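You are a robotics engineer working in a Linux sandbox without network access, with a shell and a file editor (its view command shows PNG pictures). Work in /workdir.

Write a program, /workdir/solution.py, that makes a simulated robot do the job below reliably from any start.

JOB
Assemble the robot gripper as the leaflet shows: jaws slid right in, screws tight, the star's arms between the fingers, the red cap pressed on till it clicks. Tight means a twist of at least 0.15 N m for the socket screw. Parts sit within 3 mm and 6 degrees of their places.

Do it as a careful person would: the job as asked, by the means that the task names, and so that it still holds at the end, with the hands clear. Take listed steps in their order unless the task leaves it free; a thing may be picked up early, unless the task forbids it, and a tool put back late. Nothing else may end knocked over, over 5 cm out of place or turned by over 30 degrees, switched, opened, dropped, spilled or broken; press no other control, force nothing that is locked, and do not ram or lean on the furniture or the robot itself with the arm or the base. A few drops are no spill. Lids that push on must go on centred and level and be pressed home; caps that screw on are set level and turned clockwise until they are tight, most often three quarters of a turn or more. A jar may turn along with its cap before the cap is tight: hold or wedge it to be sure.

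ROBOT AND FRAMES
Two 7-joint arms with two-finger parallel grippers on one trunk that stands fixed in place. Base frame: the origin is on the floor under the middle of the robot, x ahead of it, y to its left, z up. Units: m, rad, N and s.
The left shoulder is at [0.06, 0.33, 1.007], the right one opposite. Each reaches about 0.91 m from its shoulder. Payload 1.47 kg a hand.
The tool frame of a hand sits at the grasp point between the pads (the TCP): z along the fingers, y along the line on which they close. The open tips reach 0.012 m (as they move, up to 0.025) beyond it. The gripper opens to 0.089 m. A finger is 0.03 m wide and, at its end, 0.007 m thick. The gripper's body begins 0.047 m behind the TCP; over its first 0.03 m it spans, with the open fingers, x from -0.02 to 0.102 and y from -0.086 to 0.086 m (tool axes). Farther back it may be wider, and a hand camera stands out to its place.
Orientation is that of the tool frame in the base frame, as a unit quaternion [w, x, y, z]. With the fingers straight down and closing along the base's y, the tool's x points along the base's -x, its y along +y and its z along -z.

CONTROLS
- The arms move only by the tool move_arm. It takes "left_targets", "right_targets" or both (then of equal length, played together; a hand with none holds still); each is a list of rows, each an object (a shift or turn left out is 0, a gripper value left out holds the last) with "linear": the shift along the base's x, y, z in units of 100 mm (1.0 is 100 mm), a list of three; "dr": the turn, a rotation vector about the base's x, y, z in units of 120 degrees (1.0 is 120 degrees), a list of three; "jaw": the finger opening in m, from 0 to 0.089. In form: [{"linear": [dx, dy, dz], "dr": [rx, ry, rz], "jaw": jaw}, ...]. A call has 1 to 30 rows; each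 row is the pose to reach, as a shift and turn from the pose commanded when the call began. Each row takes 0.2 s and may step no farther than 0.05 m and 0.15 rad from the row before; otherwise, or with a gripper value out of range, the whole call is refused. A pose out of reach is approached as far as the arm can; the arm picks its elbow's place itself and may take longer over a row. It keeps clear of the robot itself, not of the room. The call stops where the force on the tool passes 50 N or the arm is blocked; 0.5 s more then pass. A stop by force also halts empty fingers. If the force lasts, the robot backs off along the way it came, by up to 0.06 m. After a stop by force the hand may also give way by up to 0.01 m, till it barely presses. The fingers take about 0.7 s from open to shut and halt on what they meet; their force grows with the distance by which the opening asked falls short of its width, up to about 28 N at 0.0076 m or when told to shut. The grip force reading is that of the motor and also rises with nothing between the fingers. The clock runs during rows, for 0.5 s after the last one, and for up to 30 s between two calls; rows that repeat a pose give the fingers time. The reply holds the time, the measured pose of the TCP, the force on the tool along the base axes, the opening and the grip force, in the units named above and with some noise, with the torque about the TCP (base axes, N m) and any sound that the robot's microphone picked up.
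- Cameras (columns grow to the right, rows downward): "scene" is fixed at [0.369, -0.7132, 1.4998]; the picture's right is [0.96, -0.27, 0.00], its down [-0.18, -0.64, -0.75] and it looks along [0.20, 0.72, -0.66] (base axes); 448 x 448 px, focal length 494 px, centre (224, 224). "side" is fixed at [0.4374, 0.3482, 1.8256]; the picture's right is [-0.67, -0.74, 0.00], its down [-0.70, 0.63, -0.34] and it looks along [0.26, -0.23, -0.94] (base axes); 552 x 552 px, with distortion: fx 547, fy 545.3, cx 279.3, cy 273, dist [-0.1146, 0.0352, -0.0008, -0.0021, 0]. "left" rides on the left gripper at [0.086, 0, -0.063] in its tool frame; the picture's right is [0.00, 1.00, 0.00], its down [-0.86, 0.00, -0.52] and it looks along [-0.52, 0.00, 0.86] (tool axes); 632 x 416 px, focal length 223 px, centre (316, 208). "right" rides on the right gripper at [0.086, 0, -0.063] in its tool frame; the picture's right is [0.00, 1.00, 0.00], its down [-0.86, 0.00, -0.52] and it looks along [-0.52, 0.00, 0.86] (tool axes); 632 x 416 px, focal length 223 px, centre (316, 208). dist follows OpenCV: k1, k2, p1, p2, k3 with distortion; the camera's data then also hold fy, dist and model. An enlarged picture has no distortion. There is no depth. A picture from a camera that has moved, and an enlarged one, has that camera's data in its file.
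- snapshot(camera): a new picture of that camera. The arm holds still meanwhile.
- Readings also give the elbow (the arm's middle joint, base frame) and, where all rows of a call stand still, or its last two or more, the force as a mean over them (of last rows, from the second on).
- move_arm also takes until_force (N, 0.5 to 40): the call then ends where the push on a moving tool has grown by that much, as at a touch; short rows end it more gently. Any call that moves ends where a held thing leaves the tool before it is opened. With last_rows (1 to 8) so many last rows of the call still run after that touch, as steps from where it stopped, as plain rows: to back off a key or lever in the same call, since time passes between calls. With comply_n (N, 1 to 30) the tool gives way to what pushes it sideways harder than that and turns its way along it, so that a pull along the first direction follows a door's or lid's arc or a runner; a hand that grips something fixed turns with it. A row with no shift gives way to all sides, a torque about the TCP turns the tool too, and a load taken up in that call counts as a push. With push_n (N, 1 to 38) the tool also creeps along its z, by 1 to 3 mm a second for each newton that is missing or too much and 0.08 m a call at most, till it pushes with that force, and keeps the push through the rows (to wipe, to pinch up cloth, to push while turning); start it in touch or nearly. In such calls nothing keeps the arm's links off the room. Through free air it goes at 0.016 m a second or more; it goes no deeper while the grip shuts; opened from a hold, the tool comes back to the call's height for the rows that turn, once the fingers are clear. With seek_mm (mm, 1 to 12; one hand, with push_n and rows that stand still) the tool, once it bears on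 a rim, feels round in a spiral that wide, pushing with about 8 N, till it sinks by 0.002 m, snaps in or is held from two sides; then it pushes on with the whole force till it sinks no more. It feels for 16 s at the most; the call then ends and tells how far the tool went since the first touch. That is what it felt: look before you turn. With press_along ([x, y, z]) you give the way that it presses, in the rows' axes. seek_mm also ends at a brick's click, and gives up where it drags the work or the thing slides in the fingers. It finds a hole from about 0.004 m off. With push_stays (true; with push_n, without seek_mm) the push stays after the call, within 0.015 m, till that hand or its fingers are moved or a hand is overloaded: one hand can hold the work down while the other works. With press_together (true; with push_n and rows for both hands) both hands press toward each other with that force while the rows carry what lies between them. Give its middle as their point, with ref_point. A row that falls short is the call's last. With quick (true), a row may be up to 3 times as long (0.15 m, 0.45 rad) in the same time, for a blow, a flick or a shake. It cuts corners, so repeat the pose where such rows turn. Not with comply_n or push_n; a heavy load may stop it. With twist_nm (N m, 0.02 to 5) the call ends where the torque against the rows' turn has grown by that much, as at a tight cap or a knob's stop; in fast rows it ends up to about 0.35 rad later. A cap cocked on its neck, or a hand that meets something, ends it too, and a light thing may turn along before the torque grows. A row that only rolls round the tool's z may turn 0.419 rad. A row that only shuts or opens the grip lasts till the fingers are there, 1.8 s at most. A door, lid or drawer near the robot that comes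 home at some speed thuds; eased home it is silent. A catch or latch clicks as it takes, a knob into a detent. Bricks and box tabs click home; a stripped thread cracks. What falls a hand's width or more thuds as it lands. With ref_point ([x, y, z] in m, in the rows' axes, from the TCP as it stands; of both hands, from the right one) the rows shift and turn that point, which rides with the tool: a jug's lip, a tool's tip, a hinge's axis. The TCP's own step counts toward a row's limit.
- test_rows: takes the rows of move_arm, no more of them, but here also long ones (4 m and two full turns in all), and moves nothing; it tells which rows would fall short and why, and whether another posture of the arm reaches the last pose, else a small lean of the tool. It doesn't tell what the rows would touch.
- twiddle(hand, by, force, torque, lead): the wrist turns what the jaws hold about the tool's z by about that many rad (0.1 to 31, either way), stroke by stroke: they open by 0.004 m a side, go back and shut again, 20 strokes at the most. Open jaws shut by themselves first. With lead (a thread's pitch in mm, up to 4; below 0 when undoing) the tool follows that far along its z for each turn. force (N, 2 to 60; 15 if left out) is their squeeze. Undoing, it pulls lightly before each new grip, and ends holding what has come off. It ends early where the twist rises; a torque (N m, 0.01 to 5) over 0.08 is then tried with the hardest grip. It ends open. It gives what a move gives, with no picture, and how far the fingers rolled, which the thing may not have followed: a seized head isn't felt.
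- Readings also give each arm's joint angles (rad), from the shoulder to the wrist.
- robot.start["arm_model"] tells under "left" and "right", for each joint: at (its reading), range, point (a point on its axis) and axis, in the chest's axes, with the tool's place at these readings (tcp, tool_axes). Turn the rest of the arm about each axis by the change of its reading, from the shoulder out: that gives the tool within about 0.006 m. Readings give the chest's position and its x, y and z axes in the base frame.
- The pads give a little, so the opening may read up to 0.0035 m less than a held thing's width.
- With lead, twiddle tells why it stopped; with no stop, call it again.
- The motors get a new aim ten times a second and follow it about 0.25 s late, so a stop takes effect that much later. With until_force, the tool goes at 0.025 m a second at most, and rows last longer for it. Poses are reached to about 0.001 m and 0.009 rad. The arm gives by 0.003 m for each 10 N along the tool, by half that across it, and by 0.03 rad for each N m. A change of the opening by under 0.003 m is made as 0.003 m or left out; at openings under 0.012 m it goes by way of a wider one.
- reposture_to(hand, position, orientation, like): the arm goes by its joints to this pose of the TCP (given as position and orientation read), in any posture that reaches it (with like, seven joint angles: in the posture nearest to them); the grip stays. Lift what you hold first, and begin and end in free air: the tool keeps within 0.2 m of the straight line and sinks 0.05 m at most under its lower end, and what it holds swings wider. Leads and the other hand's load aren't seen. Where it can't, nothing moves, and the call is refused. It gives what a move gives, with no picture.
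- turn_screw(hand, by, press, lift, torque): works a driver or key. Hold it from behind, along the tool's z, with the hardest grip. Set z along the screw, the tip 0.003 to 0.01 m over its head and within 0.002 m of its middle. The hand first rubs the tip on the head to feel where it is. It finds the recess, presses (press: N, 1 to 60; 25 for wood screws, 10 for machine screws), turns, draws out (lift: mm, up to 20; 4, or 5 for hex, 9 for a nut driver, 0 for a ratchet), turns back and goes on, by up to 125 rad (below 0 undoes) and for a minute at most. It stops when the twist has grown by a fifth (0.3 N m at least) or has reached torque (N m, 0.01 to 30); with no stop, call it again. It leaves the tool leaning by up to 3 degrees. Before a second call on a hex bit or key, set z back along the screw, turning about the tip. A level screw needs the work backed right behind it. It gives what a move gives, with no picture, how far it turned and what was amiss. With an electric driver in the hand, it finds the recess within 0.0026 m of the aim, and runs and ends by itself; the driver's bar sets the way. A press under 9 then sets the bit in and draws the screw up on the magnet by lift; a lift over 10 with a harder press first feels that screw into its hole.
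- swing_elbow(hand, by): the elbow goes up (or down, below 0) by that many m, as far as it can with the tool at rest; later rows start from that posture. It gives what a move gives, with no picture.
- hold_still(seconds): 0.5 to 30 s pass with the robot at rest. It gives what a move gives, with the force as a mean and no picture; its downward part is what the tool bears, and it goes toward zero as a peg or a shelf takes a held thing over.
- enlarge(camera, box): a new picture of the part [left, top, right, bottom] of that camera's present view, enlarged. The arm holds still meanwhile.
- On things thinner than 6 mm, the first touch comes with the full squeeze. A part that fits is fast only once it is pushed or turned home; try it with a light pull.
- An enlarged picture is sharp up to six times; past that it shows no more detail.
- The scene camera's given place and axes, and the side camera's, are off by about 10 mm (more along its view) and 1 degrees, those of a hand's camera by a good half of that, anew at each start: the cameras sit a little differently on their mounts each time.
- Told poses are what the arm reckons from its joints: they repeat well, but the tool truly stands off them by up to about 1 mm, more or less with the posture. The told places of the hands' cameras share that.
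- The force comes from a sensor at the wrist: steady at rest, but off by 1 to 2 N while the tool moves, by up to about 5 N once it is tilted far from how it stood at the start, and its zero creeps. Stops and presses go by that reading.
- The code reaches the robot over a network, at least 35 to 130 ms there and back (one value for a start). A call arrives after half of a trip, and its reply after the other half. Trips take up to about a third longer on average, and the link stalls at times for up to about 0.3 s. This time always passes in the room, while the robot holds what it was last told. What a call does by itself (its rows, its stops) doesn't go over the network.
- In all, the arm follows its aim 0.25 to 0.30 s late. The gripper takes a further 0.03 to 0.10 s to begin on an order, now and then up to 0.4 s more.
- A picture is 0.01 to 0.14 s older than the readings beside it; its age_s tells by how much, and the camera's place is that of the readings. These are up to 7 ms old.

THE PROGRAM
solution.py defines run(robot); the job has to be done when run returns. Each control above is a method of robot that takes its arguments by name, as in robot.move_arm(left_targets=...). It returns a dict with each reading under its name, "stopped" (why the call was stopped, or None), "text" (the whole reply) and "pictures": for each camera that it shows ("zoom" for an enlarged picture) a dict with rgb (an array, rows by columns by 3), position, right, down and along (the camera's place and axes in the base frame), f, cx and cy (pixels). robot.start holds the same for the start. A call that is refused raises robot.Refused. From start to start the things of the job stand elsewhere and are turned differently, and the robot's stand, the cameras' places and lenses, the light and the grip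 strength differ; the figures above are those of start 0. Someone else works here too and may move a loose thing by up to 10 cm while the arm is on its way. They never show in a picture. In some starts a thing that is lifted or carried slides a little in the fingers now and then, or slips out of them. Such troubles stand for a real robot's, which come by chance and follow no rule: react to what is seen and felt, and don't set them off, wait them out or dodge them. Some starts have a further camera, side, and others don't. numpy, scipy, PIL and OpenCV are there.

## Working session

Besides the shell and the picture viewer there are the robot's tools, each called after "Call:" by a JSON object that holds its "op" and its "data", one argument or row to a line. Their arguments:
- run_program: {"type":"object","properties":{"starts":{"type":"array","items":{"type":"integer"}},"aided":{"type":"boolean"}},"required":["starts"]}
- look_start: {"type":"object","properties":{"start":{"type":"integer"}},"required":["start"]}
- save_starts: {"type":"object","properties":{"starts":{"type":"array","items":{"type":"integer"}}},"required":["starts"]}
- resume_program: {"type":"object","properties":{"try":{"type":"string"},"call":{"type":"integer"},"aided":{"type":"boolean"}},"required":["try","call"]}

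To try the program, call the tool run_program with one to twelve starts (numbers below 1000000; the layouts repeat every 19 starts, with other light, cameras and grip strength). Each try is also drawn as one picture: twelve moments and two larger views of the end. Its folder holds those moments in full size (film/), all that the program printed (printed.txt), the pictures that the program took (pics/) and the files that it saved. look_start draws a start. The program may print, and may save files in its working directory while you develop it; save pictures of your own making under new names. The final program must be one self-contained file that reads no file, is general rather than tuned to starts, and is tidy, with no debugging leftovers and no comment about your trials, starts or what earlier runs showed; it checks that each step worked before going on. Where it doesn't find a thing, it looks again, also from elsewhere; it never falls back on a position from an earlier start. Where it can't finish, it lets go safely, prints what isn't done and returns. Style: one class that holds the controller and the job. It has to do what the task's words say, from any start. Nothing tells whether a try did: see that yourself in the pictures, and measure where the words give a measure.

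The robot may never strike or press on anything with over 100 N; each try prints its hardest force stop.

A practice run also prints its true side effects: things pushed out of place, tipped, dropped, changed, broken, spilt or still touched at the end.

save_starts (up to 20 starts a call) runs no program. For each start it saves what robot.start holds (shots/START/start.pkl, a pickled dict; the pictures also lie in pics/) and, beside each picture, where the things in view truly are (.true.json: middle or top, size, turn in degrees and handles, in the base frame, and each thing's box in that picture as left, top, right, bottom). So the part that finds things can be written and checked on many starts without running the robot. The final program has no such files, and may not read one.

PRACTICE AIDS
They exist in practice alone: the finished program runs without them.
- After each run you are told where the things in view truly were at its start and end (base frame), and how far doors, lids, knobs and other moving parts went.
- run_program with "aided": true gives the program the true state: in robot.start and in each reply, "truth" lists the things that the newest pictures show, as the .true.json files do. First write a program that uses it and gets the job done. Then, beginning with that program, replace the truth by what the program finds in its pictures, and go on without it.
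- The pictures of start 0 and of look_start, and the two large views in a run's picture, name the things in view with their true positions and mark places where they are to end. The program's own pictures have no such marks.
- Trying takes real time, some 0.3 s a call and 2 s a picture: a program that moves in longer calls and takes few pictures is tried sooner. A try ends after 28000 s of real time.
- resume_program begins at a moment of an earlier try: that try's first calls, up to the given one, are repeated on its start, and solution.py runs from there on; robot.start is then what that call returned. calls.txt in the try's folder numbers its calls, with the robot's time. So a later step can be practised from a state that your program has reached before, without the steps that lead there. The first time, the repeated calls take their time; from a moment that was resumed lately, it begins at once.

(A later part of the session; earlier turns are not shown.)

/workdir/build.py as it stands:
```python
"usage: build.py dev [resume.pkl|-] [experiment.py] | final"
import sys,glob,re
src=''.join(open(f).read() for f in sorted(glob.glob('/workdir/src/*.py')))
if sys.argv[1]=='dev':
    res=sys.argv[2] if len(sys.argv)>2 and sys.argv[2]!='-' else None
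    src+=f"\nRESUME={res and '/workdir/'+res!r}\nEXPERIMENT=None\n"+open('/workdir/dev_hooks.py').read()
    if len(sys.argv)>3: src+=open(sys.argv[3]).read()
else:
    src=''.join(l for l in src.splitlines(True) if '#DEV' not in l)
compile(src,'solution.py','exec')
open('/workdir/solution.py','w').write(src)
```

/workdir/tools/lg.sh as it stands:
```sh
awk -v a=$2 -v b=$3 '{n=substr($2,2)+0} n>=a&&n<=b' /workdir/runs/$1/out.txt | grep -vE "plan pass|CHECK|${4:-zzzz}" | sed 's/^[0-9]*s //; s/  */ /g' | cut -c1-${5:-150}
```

View /workdir/v/m.png

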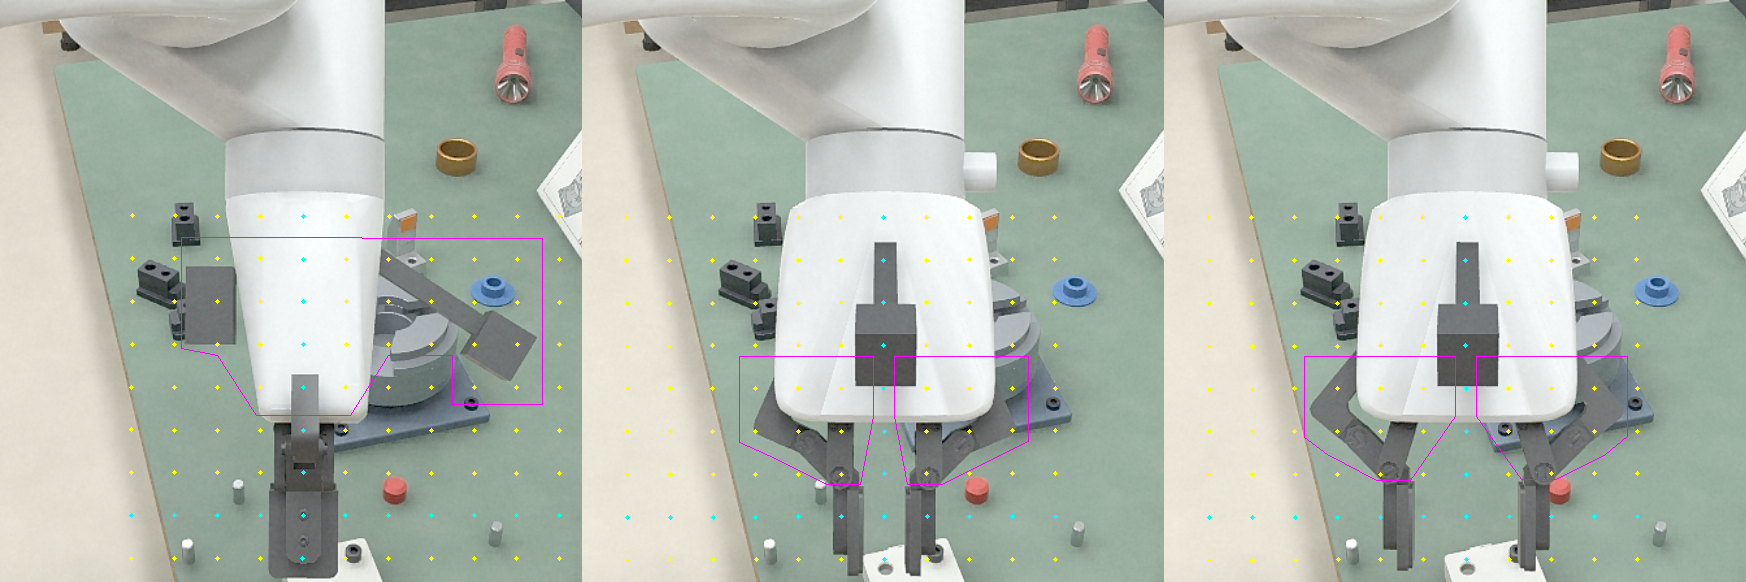

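```bash
cd /workdir && sh tools/lg.sh 024_start3 233 269 "found|sunk" 120; grep -E "^## (268|269) " runs/024_start3/replies.txt | sed 's/| right_.*chest axes[^|]*//' | cut -c1-560; sh tools/lg.sh 024_start3 343 378 "found|sunk" 120;  sh tools/lg.sh 024_start12 237 266 "found|sunk|bearings" 120
```

```text
#233 locate dowel [0.05 0.65 -0.38 0.00 0.00 0.00] 0.77 
#233 FIT dowel [0.390 -0.329 0.744] 0.0000
#237 inspect dowel [0.2 -0.5 -2.5] 0.55 0.20
#237 plan right 9.82 0.0050 1.12 90.00 True
#240 before [0.09 -0.52 0.00 0.01 -0.00 0.04] 0.41
#241 touched [0.11 0.14 -0.54 -0.16 -0.06 -0.11] [0.10 0.40 0.10]
#243 closed 0.0220 0.0220 [0.00 0.30 -0.30] [-0.2 0.0 -1.3 -0.2 -0.1 -0.1]
#244 way [81.2 82.2 83.1 83.1 83.1 83.1 87.1 88.1 88.1 89.1 88.1 83.6 79.9]
#247 grip [-0.3 0.2 -1.6 -0.1 0.2 0.2] 0.55 0.82 0.0220
#251 FIT dowel [0.484 0.174 0.746] -0.0007
#256 inspect dowel [1.1 0.1 -3.7] 0.65 0.14
#256 plan left 7.66 0.0040 2.74 90.00 False
#259 before [-0.70 -0.43 -0.71 0.00 0.00 -0.04] 0.65
#261 closed 0.0101 0.0100 [0.200 0.000 0.800] [0.46 -0.17 0.06 -0.12 0.04 0.13]
#262 way [78.8 78.8 80.0 83.1 84.0 84.0 84.0 84.1 87.5 88.7 89.9]
#264 astray [-0.0 0.1 5.6 -0.1 -0.4 -0.1] [-0.30 0.20 -0.70] [-1.1 1.8 1.4 2.1 -0.3 0.9 -1.6]
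#266 grip [-1.4 0.1 -0.6 -0.0 -0.4 -0.1] 0.71 0.71 0.0101
#267 bearings [0.05 0.13 -0.80] 0.70 [-0.462 -0.488 0.814]
#267 locate jaw [1.3 -0.2 0.0 0.0 0.0 -0.6] 0.47 
#268 astray [0.9 -1.9 8.4 -0.3 -1.2 -0.1] [-0.6 0.3 -1.1] [-1.1 1.8 1.4 2.1 -0.2 0.9 -1.7]
#269 SETBACK the left hand met something 
#269 way [89.9 89.9 88.4 86.1 84.0 84.0 84.0 84.0 82.1 79.9 79.6]
## 268 move_arm {'left_targets': 3} clock: 641.0 | left_position: [0.4903, 0.0638, 0.8796] | left_orientation: [-0.561, -0.419, 0.566, -0.435] | left_ft_force: [-0.6, 0.3, -1.1] | left_mean force: [-0.58, 0.3, -0.84] | left_torque: [-0.11, 0.04, 0.1] | left_gripper_width: 0.0101 | left_gripper_force: 27.6 | left_joint angles: [-1.107, 1.772, 1.361, 2.051, -0.188, 0.873, -1.716] | left_elbow: [0.233, 0.5621, 0.938] | hardest press of base, trunk or arm so far: 49 N
## 269 move_arm {'left_targets': 3} clock: 642.0 | left_position: [0.4915, 0.0655, 0.8792] | left_orientation: [-0.56, -0.422, 0.565, -0.434] | left_ft_force: [-0.4, -0.2, -0.6] | left_mean force: [-0.38, 0.04, -0.98] | left_torque: [-0.05, 0.01, 0.06] | left_gripper_width: 0.0101 | left_gripper_force: 27.7 | left_joint angles: [-1.11, 1.766, 1.361, 2.054, -0.188, 0.867, -1.712] | left_elbow: [0.233, 0.563, 0.9389] | hardest press of base, trunk or arm so far: 58 N | stops so far: 1 | stopped in row 3 (left hand): the arm was blocked (forearm on somethin
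#343 bearings [0.28 -0.07 -0.09] 0.80 [0.56 -0.33 -0.52]
#343 locate jaw [0.05 0.11 0.00 0.00 0.00 -0.21] 0.57 
#343 locate jaw [0.15 0.13 0.00 0.00 0.00 -0.29] 0.48 
#343 locate jaw [0.67 0.11 0.00 0.00 0.00 -0.04] 0.56 
#343 locate cover [-0.35 -0.11 -0.43 -0.00 -0.00 0.00] 0.65 
#343 locate dowel [-0.12 -0.05 0.43 0.00 0.00 0.00] 0.60 
#343 locate dowel [-0.25 -0.22 0.88 0.00 0.00 0.00] 0.67 
#343 FIT dowel [0.486 0.198 0.744] 0.0000
#347 inspect dowel [-1.0 0.1 -1.0] 0.57 0.68
#347 plan right 8.76 0.0050 0.92 90.00 True
#350 before [-0.34 0.45 -0.41 0.00 0.00 0.17] 0.60
#352 closed 0.0220 0.0220 [0.30 0.50 -0.10] [0.16 0.11 -0.00 0.23 -0.11 -0.10]
#353 way [79.0 83.4 87.9 92.4 93.9 93.9 91.9 91.9 91.9 91.9 91.9 91.9 91.9 90.4 85.4]
#356 grip [-0.55 -0.09 -0.30 0.06 -0.34 -0.11] 0.81 0.81 0.0220
#360 FIT dowel [0.655 -0.415 0.745] -0.0004
#364 inspect dowel [0.67 0.56 0.24] 0.49 0.0671
#364 plan right 8.48 0.0065 2.99 30.00 True
#367 before [0.27 0.01 -0.05 0.21 0.00 -0.12] 0.70
#369 closed 0.0101 0.0100 [0.20 -0.30 0.10] [0.23 -0.27 0.20 -0.14 -0.04 0.18]
#370 way [79.1 79.7 80.0 80.0 79.9]
#372 grip [-0.09 -0.06 0.02 0.04 -0.17 0.01] 0.69 0.69 0.0101
#376 FIT dowel [0.654 -0.427 0.740] 1.00
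#237 locate dowel [-0.28 -0.26 -0.20 0.00 0.00 0.00] 0.77 
#237 FIT dowel [0.672 -0.325 0.739] 1.00
#241 inspect dowel [-1.176 0.198 0.703] 0.63 0.0204
#241 plan right 5.34 0.0040 1.59 120.00 False
#244 before [-0.16 0.02 -0.10 0.00 0.00 -0.00] 0.69
#246 closed 0.0099 0.0100 [-1.5 1.1 -0.2] [0.10 0.03 0.41 0.18 0.15 -0.14]
#247 way [88.0 89.1 89.1 89.1 89.1 89.1 89.1 89.1 90.1]
#250 grip [-2.0 -0.3 9.6 -0.0 12.7 0.1] 0.40 0.69 0.0099
#251 locate jaw [-0.73 -0.38 0.00 0.00 0.00 -0.51] 0.35 
#253 insert True [0.7 1.1 5.4 0.2 0.0 -0.1] [-0.3 1.0 0.7] 
#254 grip [0.13 -0.47 -0.06 0.04 -0.09 0.20] 0.65 0.65 0.0099
#256 grip [0.04 0.24 0.04 -0.09 0.16 -0.15] 0.65 0.65 0.0099
#257 locate jaw [1.1 -0.1 0.0 0.0 0.0 -0.5] 0.49 
#259 insert True [0.3 0.6 6.1 0.3 -0.1 0.3] [-0.6 -0.1 1.4] 
#260 grip [0.04 -0.07 0.02 -0.04 0.10 -0.01] 0.65 0.65 0.0099
#262 grip [0.18 -0.11 0.13 -0.12 0.31 -0.06] 0.67 0.67 0.0099
#263 locate jaw [-0.29 -0.07 0.00 0.00 0.00 0.01] 0.40 
#265 insert True [-0.3 1.1 5.8 -0.2 0.2 -0.3] [0.300 0.300 1.000] 
#266 grip [-0.25 -0.31 -0.42 0.05 -0.77 0.15] 0.64 0.64 0.0099
```

```bash
cd /workdir && grep -o "hardest press of base[^|]*" runs/02[234]*/replies.txt | sort | uniq -c | sort -k2 | tail; grep -m1 -o "the arm was blocked[^|]*" runs/024_start3/replies.txt; grep -E "turned|CHECK screw" runs/024_start11/out.txt | sed 's/.*CHECK.*/|/; s/.*turned \[[^]]*\] \([-0-9]*\).*/\1/' | tr '\n' ' '; echo; for s in 11 14 3 12 6; do echo $s $(grep -c "engage 0 " runs/024_start$s/out.txt) $(grep -c "engage 0.0006" runs/024_start$s/out.txt) $(grep -c "engage 0.0012" runs/024_start$s/out.txt) $(grep -c "turned" runs/024_start$s/out.txt); done; grep -h "twist" runs/024_start{11,14}/out.txt | cut -c1-70; grep -h " press" runs/024_start{11,14}/out.txt | cut -c1-90
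```

```text
      1 runs/024_start3/replies.txt:hardest press of base, trunk or arm so far: 32 N
      1 runs/024_start3/replies.txt:hardest press of base, trunk or arm so far: 49 N
    467 runs/024_start3/replies.txt:hardest press of base, trunk or arm so far: 58 N 
the arm was blocked (forearm on something outside); the commanded pose is now the measured one
148 136 126 127 129 124 119 125 127 127 134 125 137 121 | 21 52 3 58 62 49 54 59 57 53 43 58 71 61 72 61 60 72 63 52 73 49 80 57 61 50 63 60 61 50 | 118 126 129 125 129 127 | 119 122 103 57 60 57 62 53 54 66 69 65 66 54 | 
11 65 44 5 64
14 27 8 1 26
3 24 8 0 24
12 25 10 3 24
6 24 7 0 24
2010s #926    twist [0.03 0.10 0.22] [1.0 -1.3 -0.1] 
2010s #927    twist [0.05 0.10 0.29] [2.1 -1.3 -0.6] 
2011s #928    twist [0.02 0.07 0.30] [1.9 -1.6 -0.6] 
2012s #929    twist [0.03 0.21 0.38] [-0.1 -1.3 -0.8] 
2629s #1283    twist [0.08 -0.02 0.07] [2.0 -0.9 -0.5] 
2630s #1284    twist [0.06 0.17 0.11] [0.8 -1.4 -0.2] 
2630s #1285    twist [0.10 0.18 0.38] [1.5 -1.1 -0.1] 
3193s #1571    twist [-0.03 0.03 0.05] [0.80 -0.40 -0.70] 
3194s #1572    twist [-0.03 0.11 0.29] [0.90 -0.50 -0.30] 
3195s #1573    twist [0.00 0.02 0.33] [2.2 -0.7 -0.9] 
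1113s #508    twist [0.02 0.01 0.07] [0.70 -0.50 0.20] 
1114s #509    twist [-0.14 0.06 0.28] [0.40 -0.70 0.10] 
1114s #510    twist [-0.11 0.07 0.34] [0.700 -1.000 0.900] 
1353s #633    twist [0.06 0.14 0.01] [0.500 -0.700 1.000] 
1353s #634    twist [-0.07 0.13 0.24] [1.000 -0.100 0.800] 
1354s #635    twist [0.05 0.18 0.31] [0.200 -0.400 0.800] 
1603s #757    twist [0.02 0.10 0.13] [1.100 -0.100 0.800] 
1604s #758    twist [0.02 0.14 0.28] [1.5 -0.4 1.0] 
1605s #759    twist [0.03 0.08 0.33] [1.3 -0.4 1.6] 
3323s #1645   press [-0.4 -0.4 3.1] [0.50 0.30 -0.10] 
3324s #1646   press [-0.9 -1.0 5.4] [0.0 0.4 -1.4] ['heard: snap']
1801s #859   press [-1.4 0.0 3.2] [0.50 0.30 -0.20] 
1801s #860   press [-1.8 0.0 6.4] [-0.1 0.2 -1.0] ['heard: snap']
```

```bash
cd /workdir && wc -l src/*.py build.py dev_hooks.py && cat src/a_geom.py src/b_models.py
```

```text
   335 src/a_geom.py
   196 src/b_models.py
   178 src/c_fit.py
   347 src/d_find.py
   312 src/e_motion.py
   241 src/f_survey.py
   197 src/g_handle.py
   388 src/h_job.py
    11 build.py
    65 dev_hooks.py
  2270 total
"""Assembles the three-jaw robot gripper that the leaflet shows.

Every thing on the bench has a solid model. The models' edges are fitted to the
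hand cameras' pictures to calibrate the cameras, to find the parts, to measure how
a part sits in the fingers and to check it in its place. The same models keep the
hands clear when grasps are planned.
"""
import contextlib
import functools
import itertools
from types import SimpleNamespace as Record

import cv2
import numpy as np
from scipy import ndimage
from scipy.spatial import ConvexHull
from scipy.spatial.transform import Rotation

MM = 1e-3
DEG = np.pi / 180
UP = np.array([0.0, 0.0, 1.0])
HANDS = ("left", "right")


# ---------------------------------------------------------------- poses (4 x 4)

def pose(shift=(0, 0, 0), turn=(0, 0, 0)):
    result = np.eye(4)
    result[:3, :3] = cv2.Rodrigues(np.array(turn, float))[0]
    result[:3, 3] = shift
    return result


def mm(x=0.0, y=0.0, z=0.0, rx=0.0, ry=0.0, rz=0.0):
    """A pose from millimetres and degrees."""
    return pose(np.array([x, y, z]) * MM, np.array([rx, ry, rz]) * DEG)


def inv(frame):
    result = np.eye(4)
    result[:3, :3] = frame[:3, :3].T
    result[:3, 3] = -frame[:3, :3].T @ frame[:3, 3]
    return result


def rigid(frame):
    """The pose with its rounding errors taken out."""
    return pose(frame[:3, 3], Rotation.from_matrix(frame[:3, :3]).as_rotvec())


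def carry(frame, points):
    return points @ frame[:3, :3].T + frame[:3, 3]


def turn_between(start, goal):
    return Rotation.from_matrix(goal[:3, :3] @ start[:3, :3].T).as_rotvec()


def nudged(frame, shift=(0, 0, 0), turn=(0, 0, 0), pivot=None):
    """The pose shifted, and turned about a pivot (its own origin if none), in base axes."""
    pivot = frame[:3, 3] if pivot is None else pivot
    return pose(pivot + shift, turn) @ pose(-pivot) @ frame


def between(start, goal, share):
    return nudged(start, share * (goal - start)[:3, 3], share * turn_between(start, goal))


def separation(first, second):
    """How far apart two poses are, with their turn counted at a lever of 0.1 m."""
    return norm((first - second)[:3, 3]) + 0.1 * norm(turn_between(first, second))


def raised(frame, height):
    return pose(UP * height) @ frame


def norm(vectors):
    return np.linalg.norm(vectors, axis=-1)


def heading(vector):
    return np.arctan2(vector[1], vector[0])


def wrap(angle, period=2 * np.pi):
    return (angle + period / 2) % period - period / 2


def swing(start, goal):
    """The shortest turn that takes one unit vector to another."""
    axis = np.cross(start, goal)
    if norm(axis) < 1e-9:
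        return np.zeros(3) if start @ goal > 0 else np.pi * np.roll(start, 1)
    return axis / norm(axis) * np.arctan2(norm(axis), start @ goal)


# ---------------------------------------------------------------- solid models

@functools.lru_cache(maxsize=64)
def outline_field(corners, mirrored):
    """The signed distance from an outline (with its mirror image, if asked) as (table, corner, cell size)."""
    outline = np.reshape(corners, (-1, 2))
    low, high = outline.min(0) - 5 * MM, outline.max(0) + 5 * MM
    cell = max(0.08 * MM, np.ptp(outline, axis=0).max() / 600)
    inside = np.zeros(((high - low) / cell).astype(int)[::-1], np.uint8)
    for side in (1, -1)[:1 + mirrored]:
        cv2.fillPoly(inside, [np.round((outline * (side, 1) - low) / cell).astype(np.int32)], 1)
    field = cv2.distanceTransform(1 - inside, cv2.DIST_L2, 5) - cv2.distanceTransform(inside, cv2.DIST_L2, 5)
    return field.astype(np.float16), low, cell


def solid(outline, span=None, at=None, holes=(), drawn=True, smooth=False):
    """An outline in mm, extruded over a span of z or, with no span, revolved as (r, z)."""
    outline = np.array(outline, float) * MM
    if span is None:
        hull = np.array([(x, y, z) for radius, z in outline for x, y in arc(radius, 0, 360, count=25)])
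    else:
        hull = np.array([(x, y, z * MM) for x, y in outline for z in span])
    field, corner, cell = outline_field(tuple(outline.ravel()), span is None)
    at = np.eye(4) if at is None else at
    low, high = carry(at, hull).min(0), carry(at, hull).max(0)
    return Record(outline=outline, round=span is None, hull=hull, bounds=np.array([hull.min(0), hull.max(0)]),
                  at=at, back=inv(at), middle=(low + high) / 2, half=(high - low) / 2, holes=holes,
                  field=field, corner=corner, cell=cell, drawn=drawn, smooth=smooth)


def box(x, y, z, **more):
    return solid([(x[0], y[0]), (x[1], y[0]), (x[1], y[1]), (x[0], y[1])], z, **more)


def rod(radius, low, high, **more):
    return solid([(0, low), (radius, low), (radius, high), (0, high)], **more)


def soft_box(half, radius, at):
    """The solids of a box with rounded edges."""
    solids = []
    for axis in range(3):
        x, y, z = np.roll(half, -axis) - radius
        frame = at @ pose(turn=np.ones(3) * axis * 120 * DEG / np.sqrt(3))
        solids.append(box((-x, x), (-y, y), (-z - radius, z + radius), at=frame, drawn=False))
        solids += [rod(radius, -z, z, at=frame @ mm(u, v), smooth=True) for u in (-x, x) for v in (-y, y)]
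    return solids


def bore(radius, low, top, chamfer, **more):
    wide = radius + chamfer
    return solid([(0, low), (radius, low), (radius, top - chamfer), (wide, top), (wide, top + 3), (0, top + 3)],
                 **more)


def arc(radius, start, end, centre=(0, 0), count=16):
    return [(centre[0] + radius * np.cos(a), centre[1] + radius * np.sin(a))
            for a in np.linspace(start, end, count) * DEG]


def solid_distance(piece, points):
    """Signed distance from points in the model's frame to one solid."""
    local = carry(piece.back, points)
    across = np.hypot(local[..., 0], local[..., 1]) if piece.round else local[..., 0]
    u = (across - piece.corner[0]) / piece.cell
    v = (local[..., 2 if piece.round else 1] - piece.corner[1]) / piece.cell
    column, row = np.clip(u, 0, piece.field.shape[1] - 1), np.clip(v, 0, piece.field.shape[0] - 1)
    result = piece.field[(row + 0.5).astype(int), (column + 0.5).astype(int)]
    result = (result + np.hypot(u - column, v - row)) * piece.cell
    if not piece.round:
        beyond = np.maximum(piece.bounds[0, 2] - local[..., 2], local[..., 2] - piece.bounds[1, 2])
        result = np.where((result > 0) & (beyond > 0), np.hypot(result, beyond), np.maximum(result, beyond))
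    for hole in piece.holes:
        result = np.maximum(result, -solid_distance(hole, points))
    return result


def distance(solids, points):
    return np.min([solid_distance(piece, points) for piece in solids], axis=0)


def grid(*ranges):
    return np.stack(np.meshgrid(*ranges, indexing="ij"), -1).reshape(-1, len(ranges))


def along_line(start, end, spacing):
    count = max(1, int(round(norm(end - start) / spacing)))
    return start + np.outer((np.arange(count) + 0.5) / count, end - start)


def solid_edges(piece, spacing):
    """The edges of one solid, each as (points, tangents) in the solid's own frame."""
    if piece.round:
        for radius, z in piece.outline[piece.outline[:, 0] > 0]:
            a = np.linspace(0, 2 * np.pi, max(16, int(2 * np.pi * radius / spacing)), endpoint=False)
            yield np.c_[radius * np.cos(a), radius * np.sin(a), z + 0 * a], np.c_[-np.sin(a), np.cos(a), 0 * a]
        return
    low, high = piece.bounds[:, 2]
    for a, b in zip(piece.outline, np.roll(piece.outline, -1, 0)):
        for start, end in np.array([[(*a, low), (*b, low)], [(*a, high), (*b, high)], [(*a, low), (*a, high)]]):
            points = along_line(start, end, spacing)
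            yield points, np.tile((end - start) / norm(end - start), (len(points), 1))


def is_crease(solids, points, tangents):
    """Tells real edges from seams and buried edges by the share of matter around them."""
    first = np.cross(tangents, (0.31, 0.53, 0.79))
    first /= norm(first)[:, None]
    a = np.linspace(0, 2 * np.pi, 48, endpoint=False)[:, None, None]
    ring = points + 0.8 * MM * (first * np.cos(a) + np.cross(tangents, first) * np.sin(a))
    share = (distance(solids, ring) < 0).mean(0)
    return ((share > 0.1) & (share < 0.46)) | ((share > 0.66) & (share < 0.92))


def skin_of(solids, spacing):
    """Points all over the surface."""
    clouds = []
    for piece in solids:
        rim = np.concatenate([piece.outline] + [along_line(a, b, spacing) for a, b in
                                                zip(piece.outline, np.roll(piece.outline, -1, 0))
                                                if norm(b - a) > spacing])
        if piece.round:
            cloud = [(x, y, z) for radius, z in rim for x, y in arc(radius, 0, 360, count=int(7 * radius / spacing) + 1)]
        else:
            x, y, z = (np.linspace(a, b, int((b - a) / spacing) + 2) for a, b in piece.bounds.T)
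            cloud = np.r_[[(*point, height) for point in rim for height in z], grid(x, y, z[[0, -1]])]
        clouds.append(carry(piece.at, np.array(cloud)))
    points = np.concatenate(clouds)
    return points[abs(distance(solids, points)) < 0.7 * MM]


def model(solids, colour=None, spacing=1.0, folds=1, flips=False):
    """A rigid thing: its solids, points on its edges and its surface, and its round flanks. It looks the
    same `folds` times in a turn about z (0 if it is round) and, if it `flips`, also upside down."""
    spacing *= MM
    points, tangents, flanks = [], [], []
    for piece in [each for piece in solids if piece.drawn for each in (piece, *piece.holes)]:
        for edge, tangent in () if piece.smooth else solid_edges(piece, spacing):
            points.append(carry(piece.at, edge))
            tangents.append(tangent @ piece.at[:3, :3].T)
        if piece.round:
            flanks += [(piece, along_line(a, b, spacing), (b[0] - a[0]) / (b[1] - a[1]))
                       for a, b in zip(piece.outline, np.roll(piece.outline, -1, 0))
                       if abs(b[1] - a[1]) > 1.6 * MM and a[0] + b[0] > 0]
    points, tangents = np.concatenate(points), np.concatenate(tangents)
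    real = is_crease(solids, points, tangents)
    skin = skin_of(solids, 2.2 * spacing)
    hull = np.concatenate([carry(piece.at, piece.hull) for piece in solids])
    low, high = hull.min(0), hull.max(0)
    middle = (low + high) / 2 * (1 if folds == 1 else UP)
    shape = Record(solids=solids, colour=colour, points=points[real], tangents=tangents[real], flanks=flanks,
                   skin=skin, hull=hull, middle=middle, radius=norm(hull - middle).max(), low=low, high=high,
                   folds=folds, flips=flips, sketches={})
    shape.rests = rests_of(shape) if colour else []
    return shape


def rests_of(shape):
    """The ways in which a model can rest on a plane, upright first, each with marks on its upper side."""
    inner = grid(*(np.linspace(a, b, 21) for a, b in zip(shape.low, shape.high)))
    centre = inner[distance(shape.solids, inner) < 0].mean(0)

    def stays(down, angle):
        tipped = carry(pose(turn=swing(UP, down)), np.c_[arc(np.sin(angle), 0, 360), np.full(16, np.cos(angle))])
        heights = ((shape.hull - centre) @ np.r_[[down], tipped].T).max(0)
        return heights[0] < heights.min() + 0.06 * MM

    downs = [-UP]
    for down in ConvexHull(shape.hull).equations[:, :3]:
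        bearing = wrap(heading(down) + 0.1, 2 * np.pi / shape.folds) - 0.1 if shape.folds else np.pi
        down = np.array([norm(down[:2]) * np.cos(bearing), norm(down[:2]) * np.sin(bearing), down[2]])
        if all(down @ other < 0.99 for other in downs) and not (shape.flips and down[2] > 0.1) and stays(down, 0.1):
            downs.append(down)
    rests = []
    for down in downs:
        place = pose(turn=swing(down, -UP)) @ pose(-shape.middle)
        place = raised(place, -carry(place, shape.hull)[:, 2].min())
        marks = shape.skin[(distance(shape.solids, shape.skin + down * MM) < -0.6 * MM)
                           & ~hidden_by(shape, shape.skin, shape.middle - down, -0.25 * MM)]
        folds = shape.folds if abs(down[2]) > 0.99 else 1 + shape.flips
        width = norm(carry(place, shape.hull)[:, :2]).max()
        rests.append(Record(place=place, marks=marks[np.linspace(0, len(marks) - 1, 12).astype(int)],
                            steady=stays(down, 0.5), period=2 * np.pi / max(folds, 1),
                            yaws=int(max(width / (0.9 * MM), 24) / folds) if folds else 1))
    return rests


def clearance(things, points, limit=0.02):
    """The distance from each point to the nearest of the (model, pose) things, up to a limit."""
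    result = np.full(len(points), limit)
    columns = np.ascontiguousarray(points.T)
    for shape, place in things:
        middle, reach = carry(place, shape.middle), shape.radius + limit
        near = np.flatnonzero(abs(columns[1] - middle[1]) < reach)
        near = near[abs(columns[0, near] - middle[0]) < reach]
        local = carry(inv(place), points[near])
        for piece in shape.solids if len(near) else ():
            close = np.arange(len(near))
            for axis in (2, 1, 0):
                close = close[abs(local[close, axis] - piece.middle[axis]) < piece.half[axis] + limit]
            if len(close):
                result[near[close]] = np.minimum(result[near[close]], solid_distance(piece, local[close]))
    return result


def edges_from(shape, eye):
    """Points and tangents of the creases and of the round flanks' outlines, for an eye in the model's frame."""
    points, tangents = [], []
    for piece, rings, slope in shape.flanks:
        local = carry(piece.back, eye)
        cosine = (rings[0, 0] + slope * (local[2] - rings[0, 1])) / max(np.hypot(*local[:2]), 1e-6)
        for side in (1, -1) if abs(cosine) < 1 else ():
            a = heading(local) + side * np.arccos(cosine)
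            points.append(carry(piece.at, np.c_[rings[:, 0] * np.cos(a), rings[:, 0] * np.sin(a), rings[:, 1]]))
            tangent = np.array([slope * np.cos(a), slope * np.sin(a), 1]) / np.hypot(slope, 1)
            tangents.append(np.tile(piece.at[:3, :3] @ tangent, (len(rings), 1)))
    if not points:
        return shape.points, shape.tangents
    points, tangents = np.concatenate(points), np.concatenate(tangents)
    real = abs(distance(shape.solids, points)) < 0.4 * MM
    return np.r_[shape.points, points[real]], np.r_[shape.tangents, tangents[real]]


def hidden_by(shape, points, eye, margin):
    """Which points lie behind the model, grown by a margin; all in the model's frame."""
    hidden = np.zeros(len(points), bool)
    for piece in shape.solids:
        start = carry(piece.back, points)
        ray = carry(piece.back, eye) - start + 1e-12
        ends = (piece.bounds[:, None] + np.array([-margin, margin])[:, None, None] - start) / ray
        enter, leave = np.maximum(ends.min(0).max(1), 0), np.minimum(ends.max(0).min(1), 1)
        rays = np.flatnonzero((leave > enter) & ~hidden)
        if len(rays):
            steps = int(((leave - enter) * norm(ray))[rays].max() / (1.5 * MM)) + 4
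            share = enter[rays, None] + np.outer((leave - enter)[rays], np.linspace(0, 1, min(steps, 60)) ** 1.5)
            samples = points[rays, None] + share[..., None] * (eye - points[rays])[:, None]
            hidden[rays] = (solid_distance(piece, samples) < margin).any(1)
    return hidden


# ---------------------------------------------------------------- the things of the job (mm)

THIRDS = (0, 120, 240)
SIDE_ON = mm(rx=90)


def sector(half_slot, outer, flare_at, flare):
    """The land between two of the body's slots; its slot walls flare towards the rim."""
    rim, hub = np.arcsin((half_slot + flare) / outer) / DEG, np.arcsin(half_slot / 24.35) / DEG
    mirrored = carry(mm(rz=120), np.array([flare_at, -half_slot, 0]))[:2]
    return [(flare_at, half_slot), *arc(outer, rim, 120 - rim), mirrored, *arc(24.35, 120 - hub, hub, count=9)]


def rounded(half_x, half_y, radius):
    return [point for k, (x, y) in enumerate(((1, 1), (-1, 1), (-1, -1), (1, -1)))
            for point in arc(radius, 90 * k, 90 * k + 90, (x * (half_x - radius), y * (half_y - radius)), 3)]


def nosed(half_width, chamfer_x, chamfer_y):
    side = [(-23.45, half_width - chamfer_y), (-23.45 + chamfer_x, half_width), (23.45, half_width)]
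    return side + [(x, -y) for x, y in side[::-1]]


def tongue(half_width, back, front, radius):
    side = [(half_width, back), *arc(radius, 0, 90, (half_width - radius, front - radius), 4)]
    return side + [(-x, z) for x, z in side[::-1]]


def build_models():
    """Each model stands on its origin with z up, as it does in the finished gripper; x points outward."""
    star_arm = [(7, -5.9), *arc(9.3, -141, 141, (50, 0), 11), (7, 5.9)]
    return {
        "body": model([
            box((-74, 74), (-74, 74), (0, 12), drawn=False),
            rod(50, 12, 29, drawn=False),
            rod(62.4, 28, 42, drawn=False),
            solid([(24.3, 41), (62.4, 41), (62.4, 66), (24.3, 66)]),
            *[solid(sector(15.67, 62.4, 55.5, 1.7), (66, 74.9), at=mm(rz=a)) for a in THIRDS],
            *[solid(sector(10.7, 52.75, 46.2, 1.85), (74.9, 84.8), at=mm(rz=a)) for a in THIRDS],
            *[rod(6.4, 12, 18, at=mm(x, y)) for x in (-61, 61) for y in (-61, 61)],
            *[rod(6, 62, 80, at=mm(z=47, rz=a) @ mm(ry=90), drawn=False) for a in (150, 210)],
        ], spacing=2.0),
        "sleeve": model([solid([(19.5, 0), (23.6, 0), (23.6, 23), (22.6, 24), (20.5, 24), (19.5, 23)])],
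                        "yellow", 1.5, folds=0, flips=True),
        "piston": model([solid([(0, 0), (18.85, 0), (18.85, 22), (17.9, 23), (15, 23), (15, 43), (14, 44), (6.95, 44),
                                (6.95, 87), (6, 88), (4.5, 88), (4.5, 109.5), (3, 111), (0, 111)])],
                        "bright", 1.5, folds=0),
        "jaw": model([
            solid(nosed(14.9, 3.9, 2.9), (0, 7.9)),
            solid(nosed(9.9, 2.9, 1.9), (7.9, 18)),
            box((-14.4, 23.45), (-9.9, 9.9), (10, 30.9), holes=[bore(5.3, 19, 30.9, 0.8, at=mm(14.5)),
                                                                bore(4.2, 19, 30.9, 0.8, at=mm(-5))]),
        ], "black", 1.5),
        "cover": model([solid([(7.9, 0), (22.5, 0), (22.5, 2.3), (12, 2.3), (12, 13.8), (11, 14.8), (7.9, 14.8)])],
                       "blue", 1.5, folds=0),
        "dowel": model([solid([(0, 0), (4, 0), (5, 1), (5, 21), (4, 22), (0, 22)])], "bright", 0.8,
                       folds=0, flips=True),
        "finger": model([
            box((-19.6, 20), (-11.9, 11.9), (0, 12.9), holes=[bore(4.5, -3, 12.9, 1, at=mm(-10.5))]),
            solid([(2.3, 12.9), (20, 12.9), (20, 40), (11, 61.7), (2.3, 61.7)], (-11.9, 11.9), at=SIDE_ON),
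            box((0.9, 2.3), (-8.8, 8.8), (44.3, 59.7)),
        ], "bright", 1.5),
        "screw": model([solid([(0, 0), (3.3, 0), (4, 0.7), (4, 20), (6.5, 20), (6.5, 27.8), (3.7, 27.8), (3.7, 24),
                               (0, 24)])], "black", 0.8, folds=0),
        "star": model([
            solid([(4.95, 0), (10.1, 0), (10.1, 13.9), (4.95, 13.9)]),
            *[solid(star_arm, (0, 3.6), at=mm(rz=a)) for a in THIRDS],
        ], "yellow", 1.5, folds=3),
        "cap": model([solid([(0, 10), (4.7, 10), (4.7, 0), (10, 0), (10, 12.8), (7, 15.8), (0, 15.8)])], "red",
                     folds=0),
        "key": model([
            solid(arc(3.4, 30, 330, count=6), (0, 89)),
            solid([(0, 88.5), (4.9, 88.5), (8.5, 105), (0, 105)]),
            *soft_box((38, 10.15, 10.15), 4.8, mm(z=114)),
        ], "yellow", 1.5, folds=2),
        "tip": model([solid(arc(3.4, 30, 330, count=6), (0, 12)), rod(3.5, 11, 30, drawn=False)], spacing=0.3),
        "socket": model([solid(arc(3.55, 30, 330, count=6), (20, 24))], spacing=0.3),
        "holder": model([solid(rounded(21.9, 21.9, 3), (0, 49.3), holes=[bore(4, 4, 49.3, 1)]),
                         box((-8.9, 8.9), (-38, 38), (0, 3))], "bright", 2.0, folds=2),
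        "rack": model([solid(rounded(34.9, 57.4, 4), (0, 21.6),
                             holes=[bore(5, 4, 21.6, 1, at=mm(x, y)) for x in (-20, 20) for y in (-40, 0, 40)]),
                       box((-8.9, 8.9), (-73.4, 73.4), (0, 3))], "bright", 2.0, folds=2),
        "fingertip": model([
            solid(tongue(14.6, -38.6, -1.4, 2.9), (-2.1, 0), at=SIDE_ON),
            solid(tongue(15.7, -39.8, 0, 3.7), (-7, -2.1), at=SIDE_ON),
            solid(tongue(7.9, -50, -7.1, 7.2), (-13.8, -7), at=SIDE_ON),
            rod(6, -13.2, 13.2, at=mm(0, 10.7, -45.9, ry=90)),
            solid([(1, -43), (17, -43), (38, -60), (38, -80), (-14, -80), (-14, -62)], (-12.5, 12.5),
                  at=mm(rz=90) @ SIDE_ON, drawn=False),
        ], spacing=1.1),
    }


# Opposite faces to grip by: a frame midway between them with its y across, the width between them,
# and the faces' extent along that frame's x and z.
GRIP_FACES = {
    "sleeve": [(mm(), 47.2, (0, 0), (1, 23.5))],
    "piston": [(mm(), 13.9, (0, 0), (45, 87)), (mm(), 37.7, (0, 0), (1, 22))],
    "jaw": [(mm(), 19.8, (-13, 22), (9, 30.5)), (mm(4.5, rz=90), 37.9, (-9, 9), (19, 30.5)),
            (mm(rz=90), 46.9, (-8, 8), (0, 17)), (mm(z=15.45, rx=90), 30.9, (-13, 22), (-9, 9))],
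    "cover": [(mm(), 24, (0, 0), (3, 14))],
    "dowel": [(mm(), 10, (0, 0), (1, 21)), (mm(z=11, rx=90), 22, (-3, 3), (-3, 3))],
    "finger": [(mm(), 23.8, (3, 14), (2, 60)), (mm(0.2, rz=90), 39.6, (-11, 11), (0, 12.5)),
               (mm(11.15, rz=90), 17.7, (-11, 11), (14, 40))],
    "screw": [(mm(), 13, (0, 0), (20, 27.5)), (mm(), 8, (0, 0), (1, 19)), (mm(z=13.9, rx=90), 27.8, (-3, 3), (-3, 3))],
    "star": [(mm(), 21.5, (0, 0), (4, 13.5))],
    "cap": [(mm(), 20, (0, 0), (0, 12.8))],
    "key": [(mm(rz=90), 76, (-5, 5), (109, 119)), (mm(rz=90), 5.9, (0, 0), (60, 75))],
}


# ---------------------------------------------------------------- the robot's hand

FINGERS_DOWN = mm(ry=180)
LENS = np.array([86, 0, -63]) * MM


def tip_reach(opening):
    """How far the fingertips stand beyond the TCP: their links swing on an arc."""
    return np.sqrt(0.055 ** 2 - (opening / 2 - 0.009) ** 2) - 0.0299


def fingertip_poses(opening):
    return [mm(rz=side) @ pose((0, opening / 2, tip_reach(opening))) for side in (0, 180)]


@functools.lru_cache(maxsize=None)
def hand_model(opening_mm):
    """The hand and wrist in the tool frame: solids, points all over them and the extra room that each point needs."""
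    half, tip, heel = opening_mm / 2, tip_reach(opening_mm * MM) / MM, 62 + 0.27 * opening_mm
    pads = [solid(outline, span, at=place @ SIDE_ON) for place in fingertip_poses(opening_mm * MM)
            for outline, span in ((tongue(15.7, -40, 0, 3.7), (-7, 0)), (tongue(7.9, -40, -7.1, 7.2), (-13.8, -6)))]
    links = [(half + 1, tip - 40), (half + 17, tip - 40), (half + 40, tip - 52), (heel, tip - 60), (heel, -75),
             (5, -75), (5, -47)]
    bulk = [*[solid(links, (-15, 15), at=mm(rz=a) @ SIDE_ON) for a in (-90, 90)],
            solid([(-22, -47), (22, -47), (40, -75), (70, -75), (70, -52), (112, -52), (112, -130), (-57, -130),
                   (-57, -78), (-40, -75)], (-52, 52), at=SIDE_ON),
            rod(48, -330, -110)]
    fine, rough = skin_of(pads, 3 * MM), skin_of(bulk, 8 * MM)
    return Record(solids=pads + bulk, points=np.r_[fine, rough], margins=np.repeat((0, 3 * MM), (len(fine), len(rough))))


def tool_pose(position, yaw, lean=(0, 0, 0)):
    return pose(position, lean) @ pose(turn=UP * yaw) @ FINGERS_DOWN


def lean_and_yaw(tool):
    lean = swing(-UP, tool[:3, 2])
    return lean, heading((pose(turn=-lean) @ tool @ FINGERS_DOWN)[:3, 0])


def grasps_of(shape, faces):
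    """Ways to hold a model: the tool's pose in the model's frame, the width, and how poor the hold is."""
    grasps = []
    pitches = [*range(-165, 181, 15), -22, -8, 8, 22]
    offsets = [side * offset for side in (1, -1) for offset in (3.5, 7, 10, 13, 15.5, 18)[:3 if shape.folds else 6]]
    for (frame, width, across, heights), pitch in itertools.product(faces, pitches):
        if shape.folds == 0 and (pitch < 0 if across == (0, 0) else pitch != 90):
            continue
        tool = frame @ FINGERS_DOWN @ mm(ry=pitch)
        face = carry(inv(tool) @ frame, grid(np.linspace(*across, 9), [0], np.linspace(*heights, 61)) * MM) / MM
        pads = hand_model(round(width + 2)).points[::3]
        pads = pads[pads[:, 2] > -0.06]
        for depth, offset in itertools.product((4, 5, 6.5, 8, 10, 13, 18, 28)[width > 10:], [0, *offsets]):
            tip = face[:, 2].min() + depth
            covered = face[face[:, 2] < tip - 1]
            centre = covered[:, 0].mean() + offset
            contact = covered[abs(covered[:, 0] - centre) < 13.5]
            length = norm(np.ptp(contact, axis=0)) if len(contact) else 0
            held = tool @ pose((centre * MM, 0, tip * MM - tip_reach(width * MM)))
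            if length < 3.5 or tip > face[:, 2].max() + 5 or any(
                    clearance([(shape, inv(held @ mm(z=-back)))], pads, MM).min() < 0.4 * MM for back in (0, 12)):
                continue
            cost = (5 / length) ** 2 + 3 / length + 0.4 * (offset / 10) ** 2
            grasps += [Record(tool=held @ mm(rz=side), width=width * MM, depth=depth * MM, cost=cost)
                       for side in (0, 180)]
    return grasps


def alike(shape, place, count=24):
    """The poses in which a model looks just as in this one."""
    folds = shape.folds or count
    flips = [np.eye(4), nudged(np.eye(4), turn=(0, np.pi, 0), pivot=shape.middle)][:1 + shape.flips]
    return [place @ mm(rz=360 * k / folds) @ flip for flip in flips for k in range(folds)]


@functools.lru_cache(maxsize=None)
def hand_corners(opening_mm):
    """The few points of the hand that are the first to meet something."""
    opening = opening_mm * MM
    pad = np.r_[grid([-15.7, 15.7], [0.5, 7], [-3.5, -20]), grid([-12, -4, 4, 12], [0.5, 7], [0]),
                grid([-5, 5], [13.8], [-9]), grid([-15, 15], [17], [-42]), grid([0], [40], [-52])] * MM
    return np.concatenate([carry(place, pad) for place in fingertip_poses(opening)]
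                          + [grid([-22, 22, 112], [-40, 0, 40], [-50]) * MM, grid([-50], [0], [-85, -150]) * MM])
```

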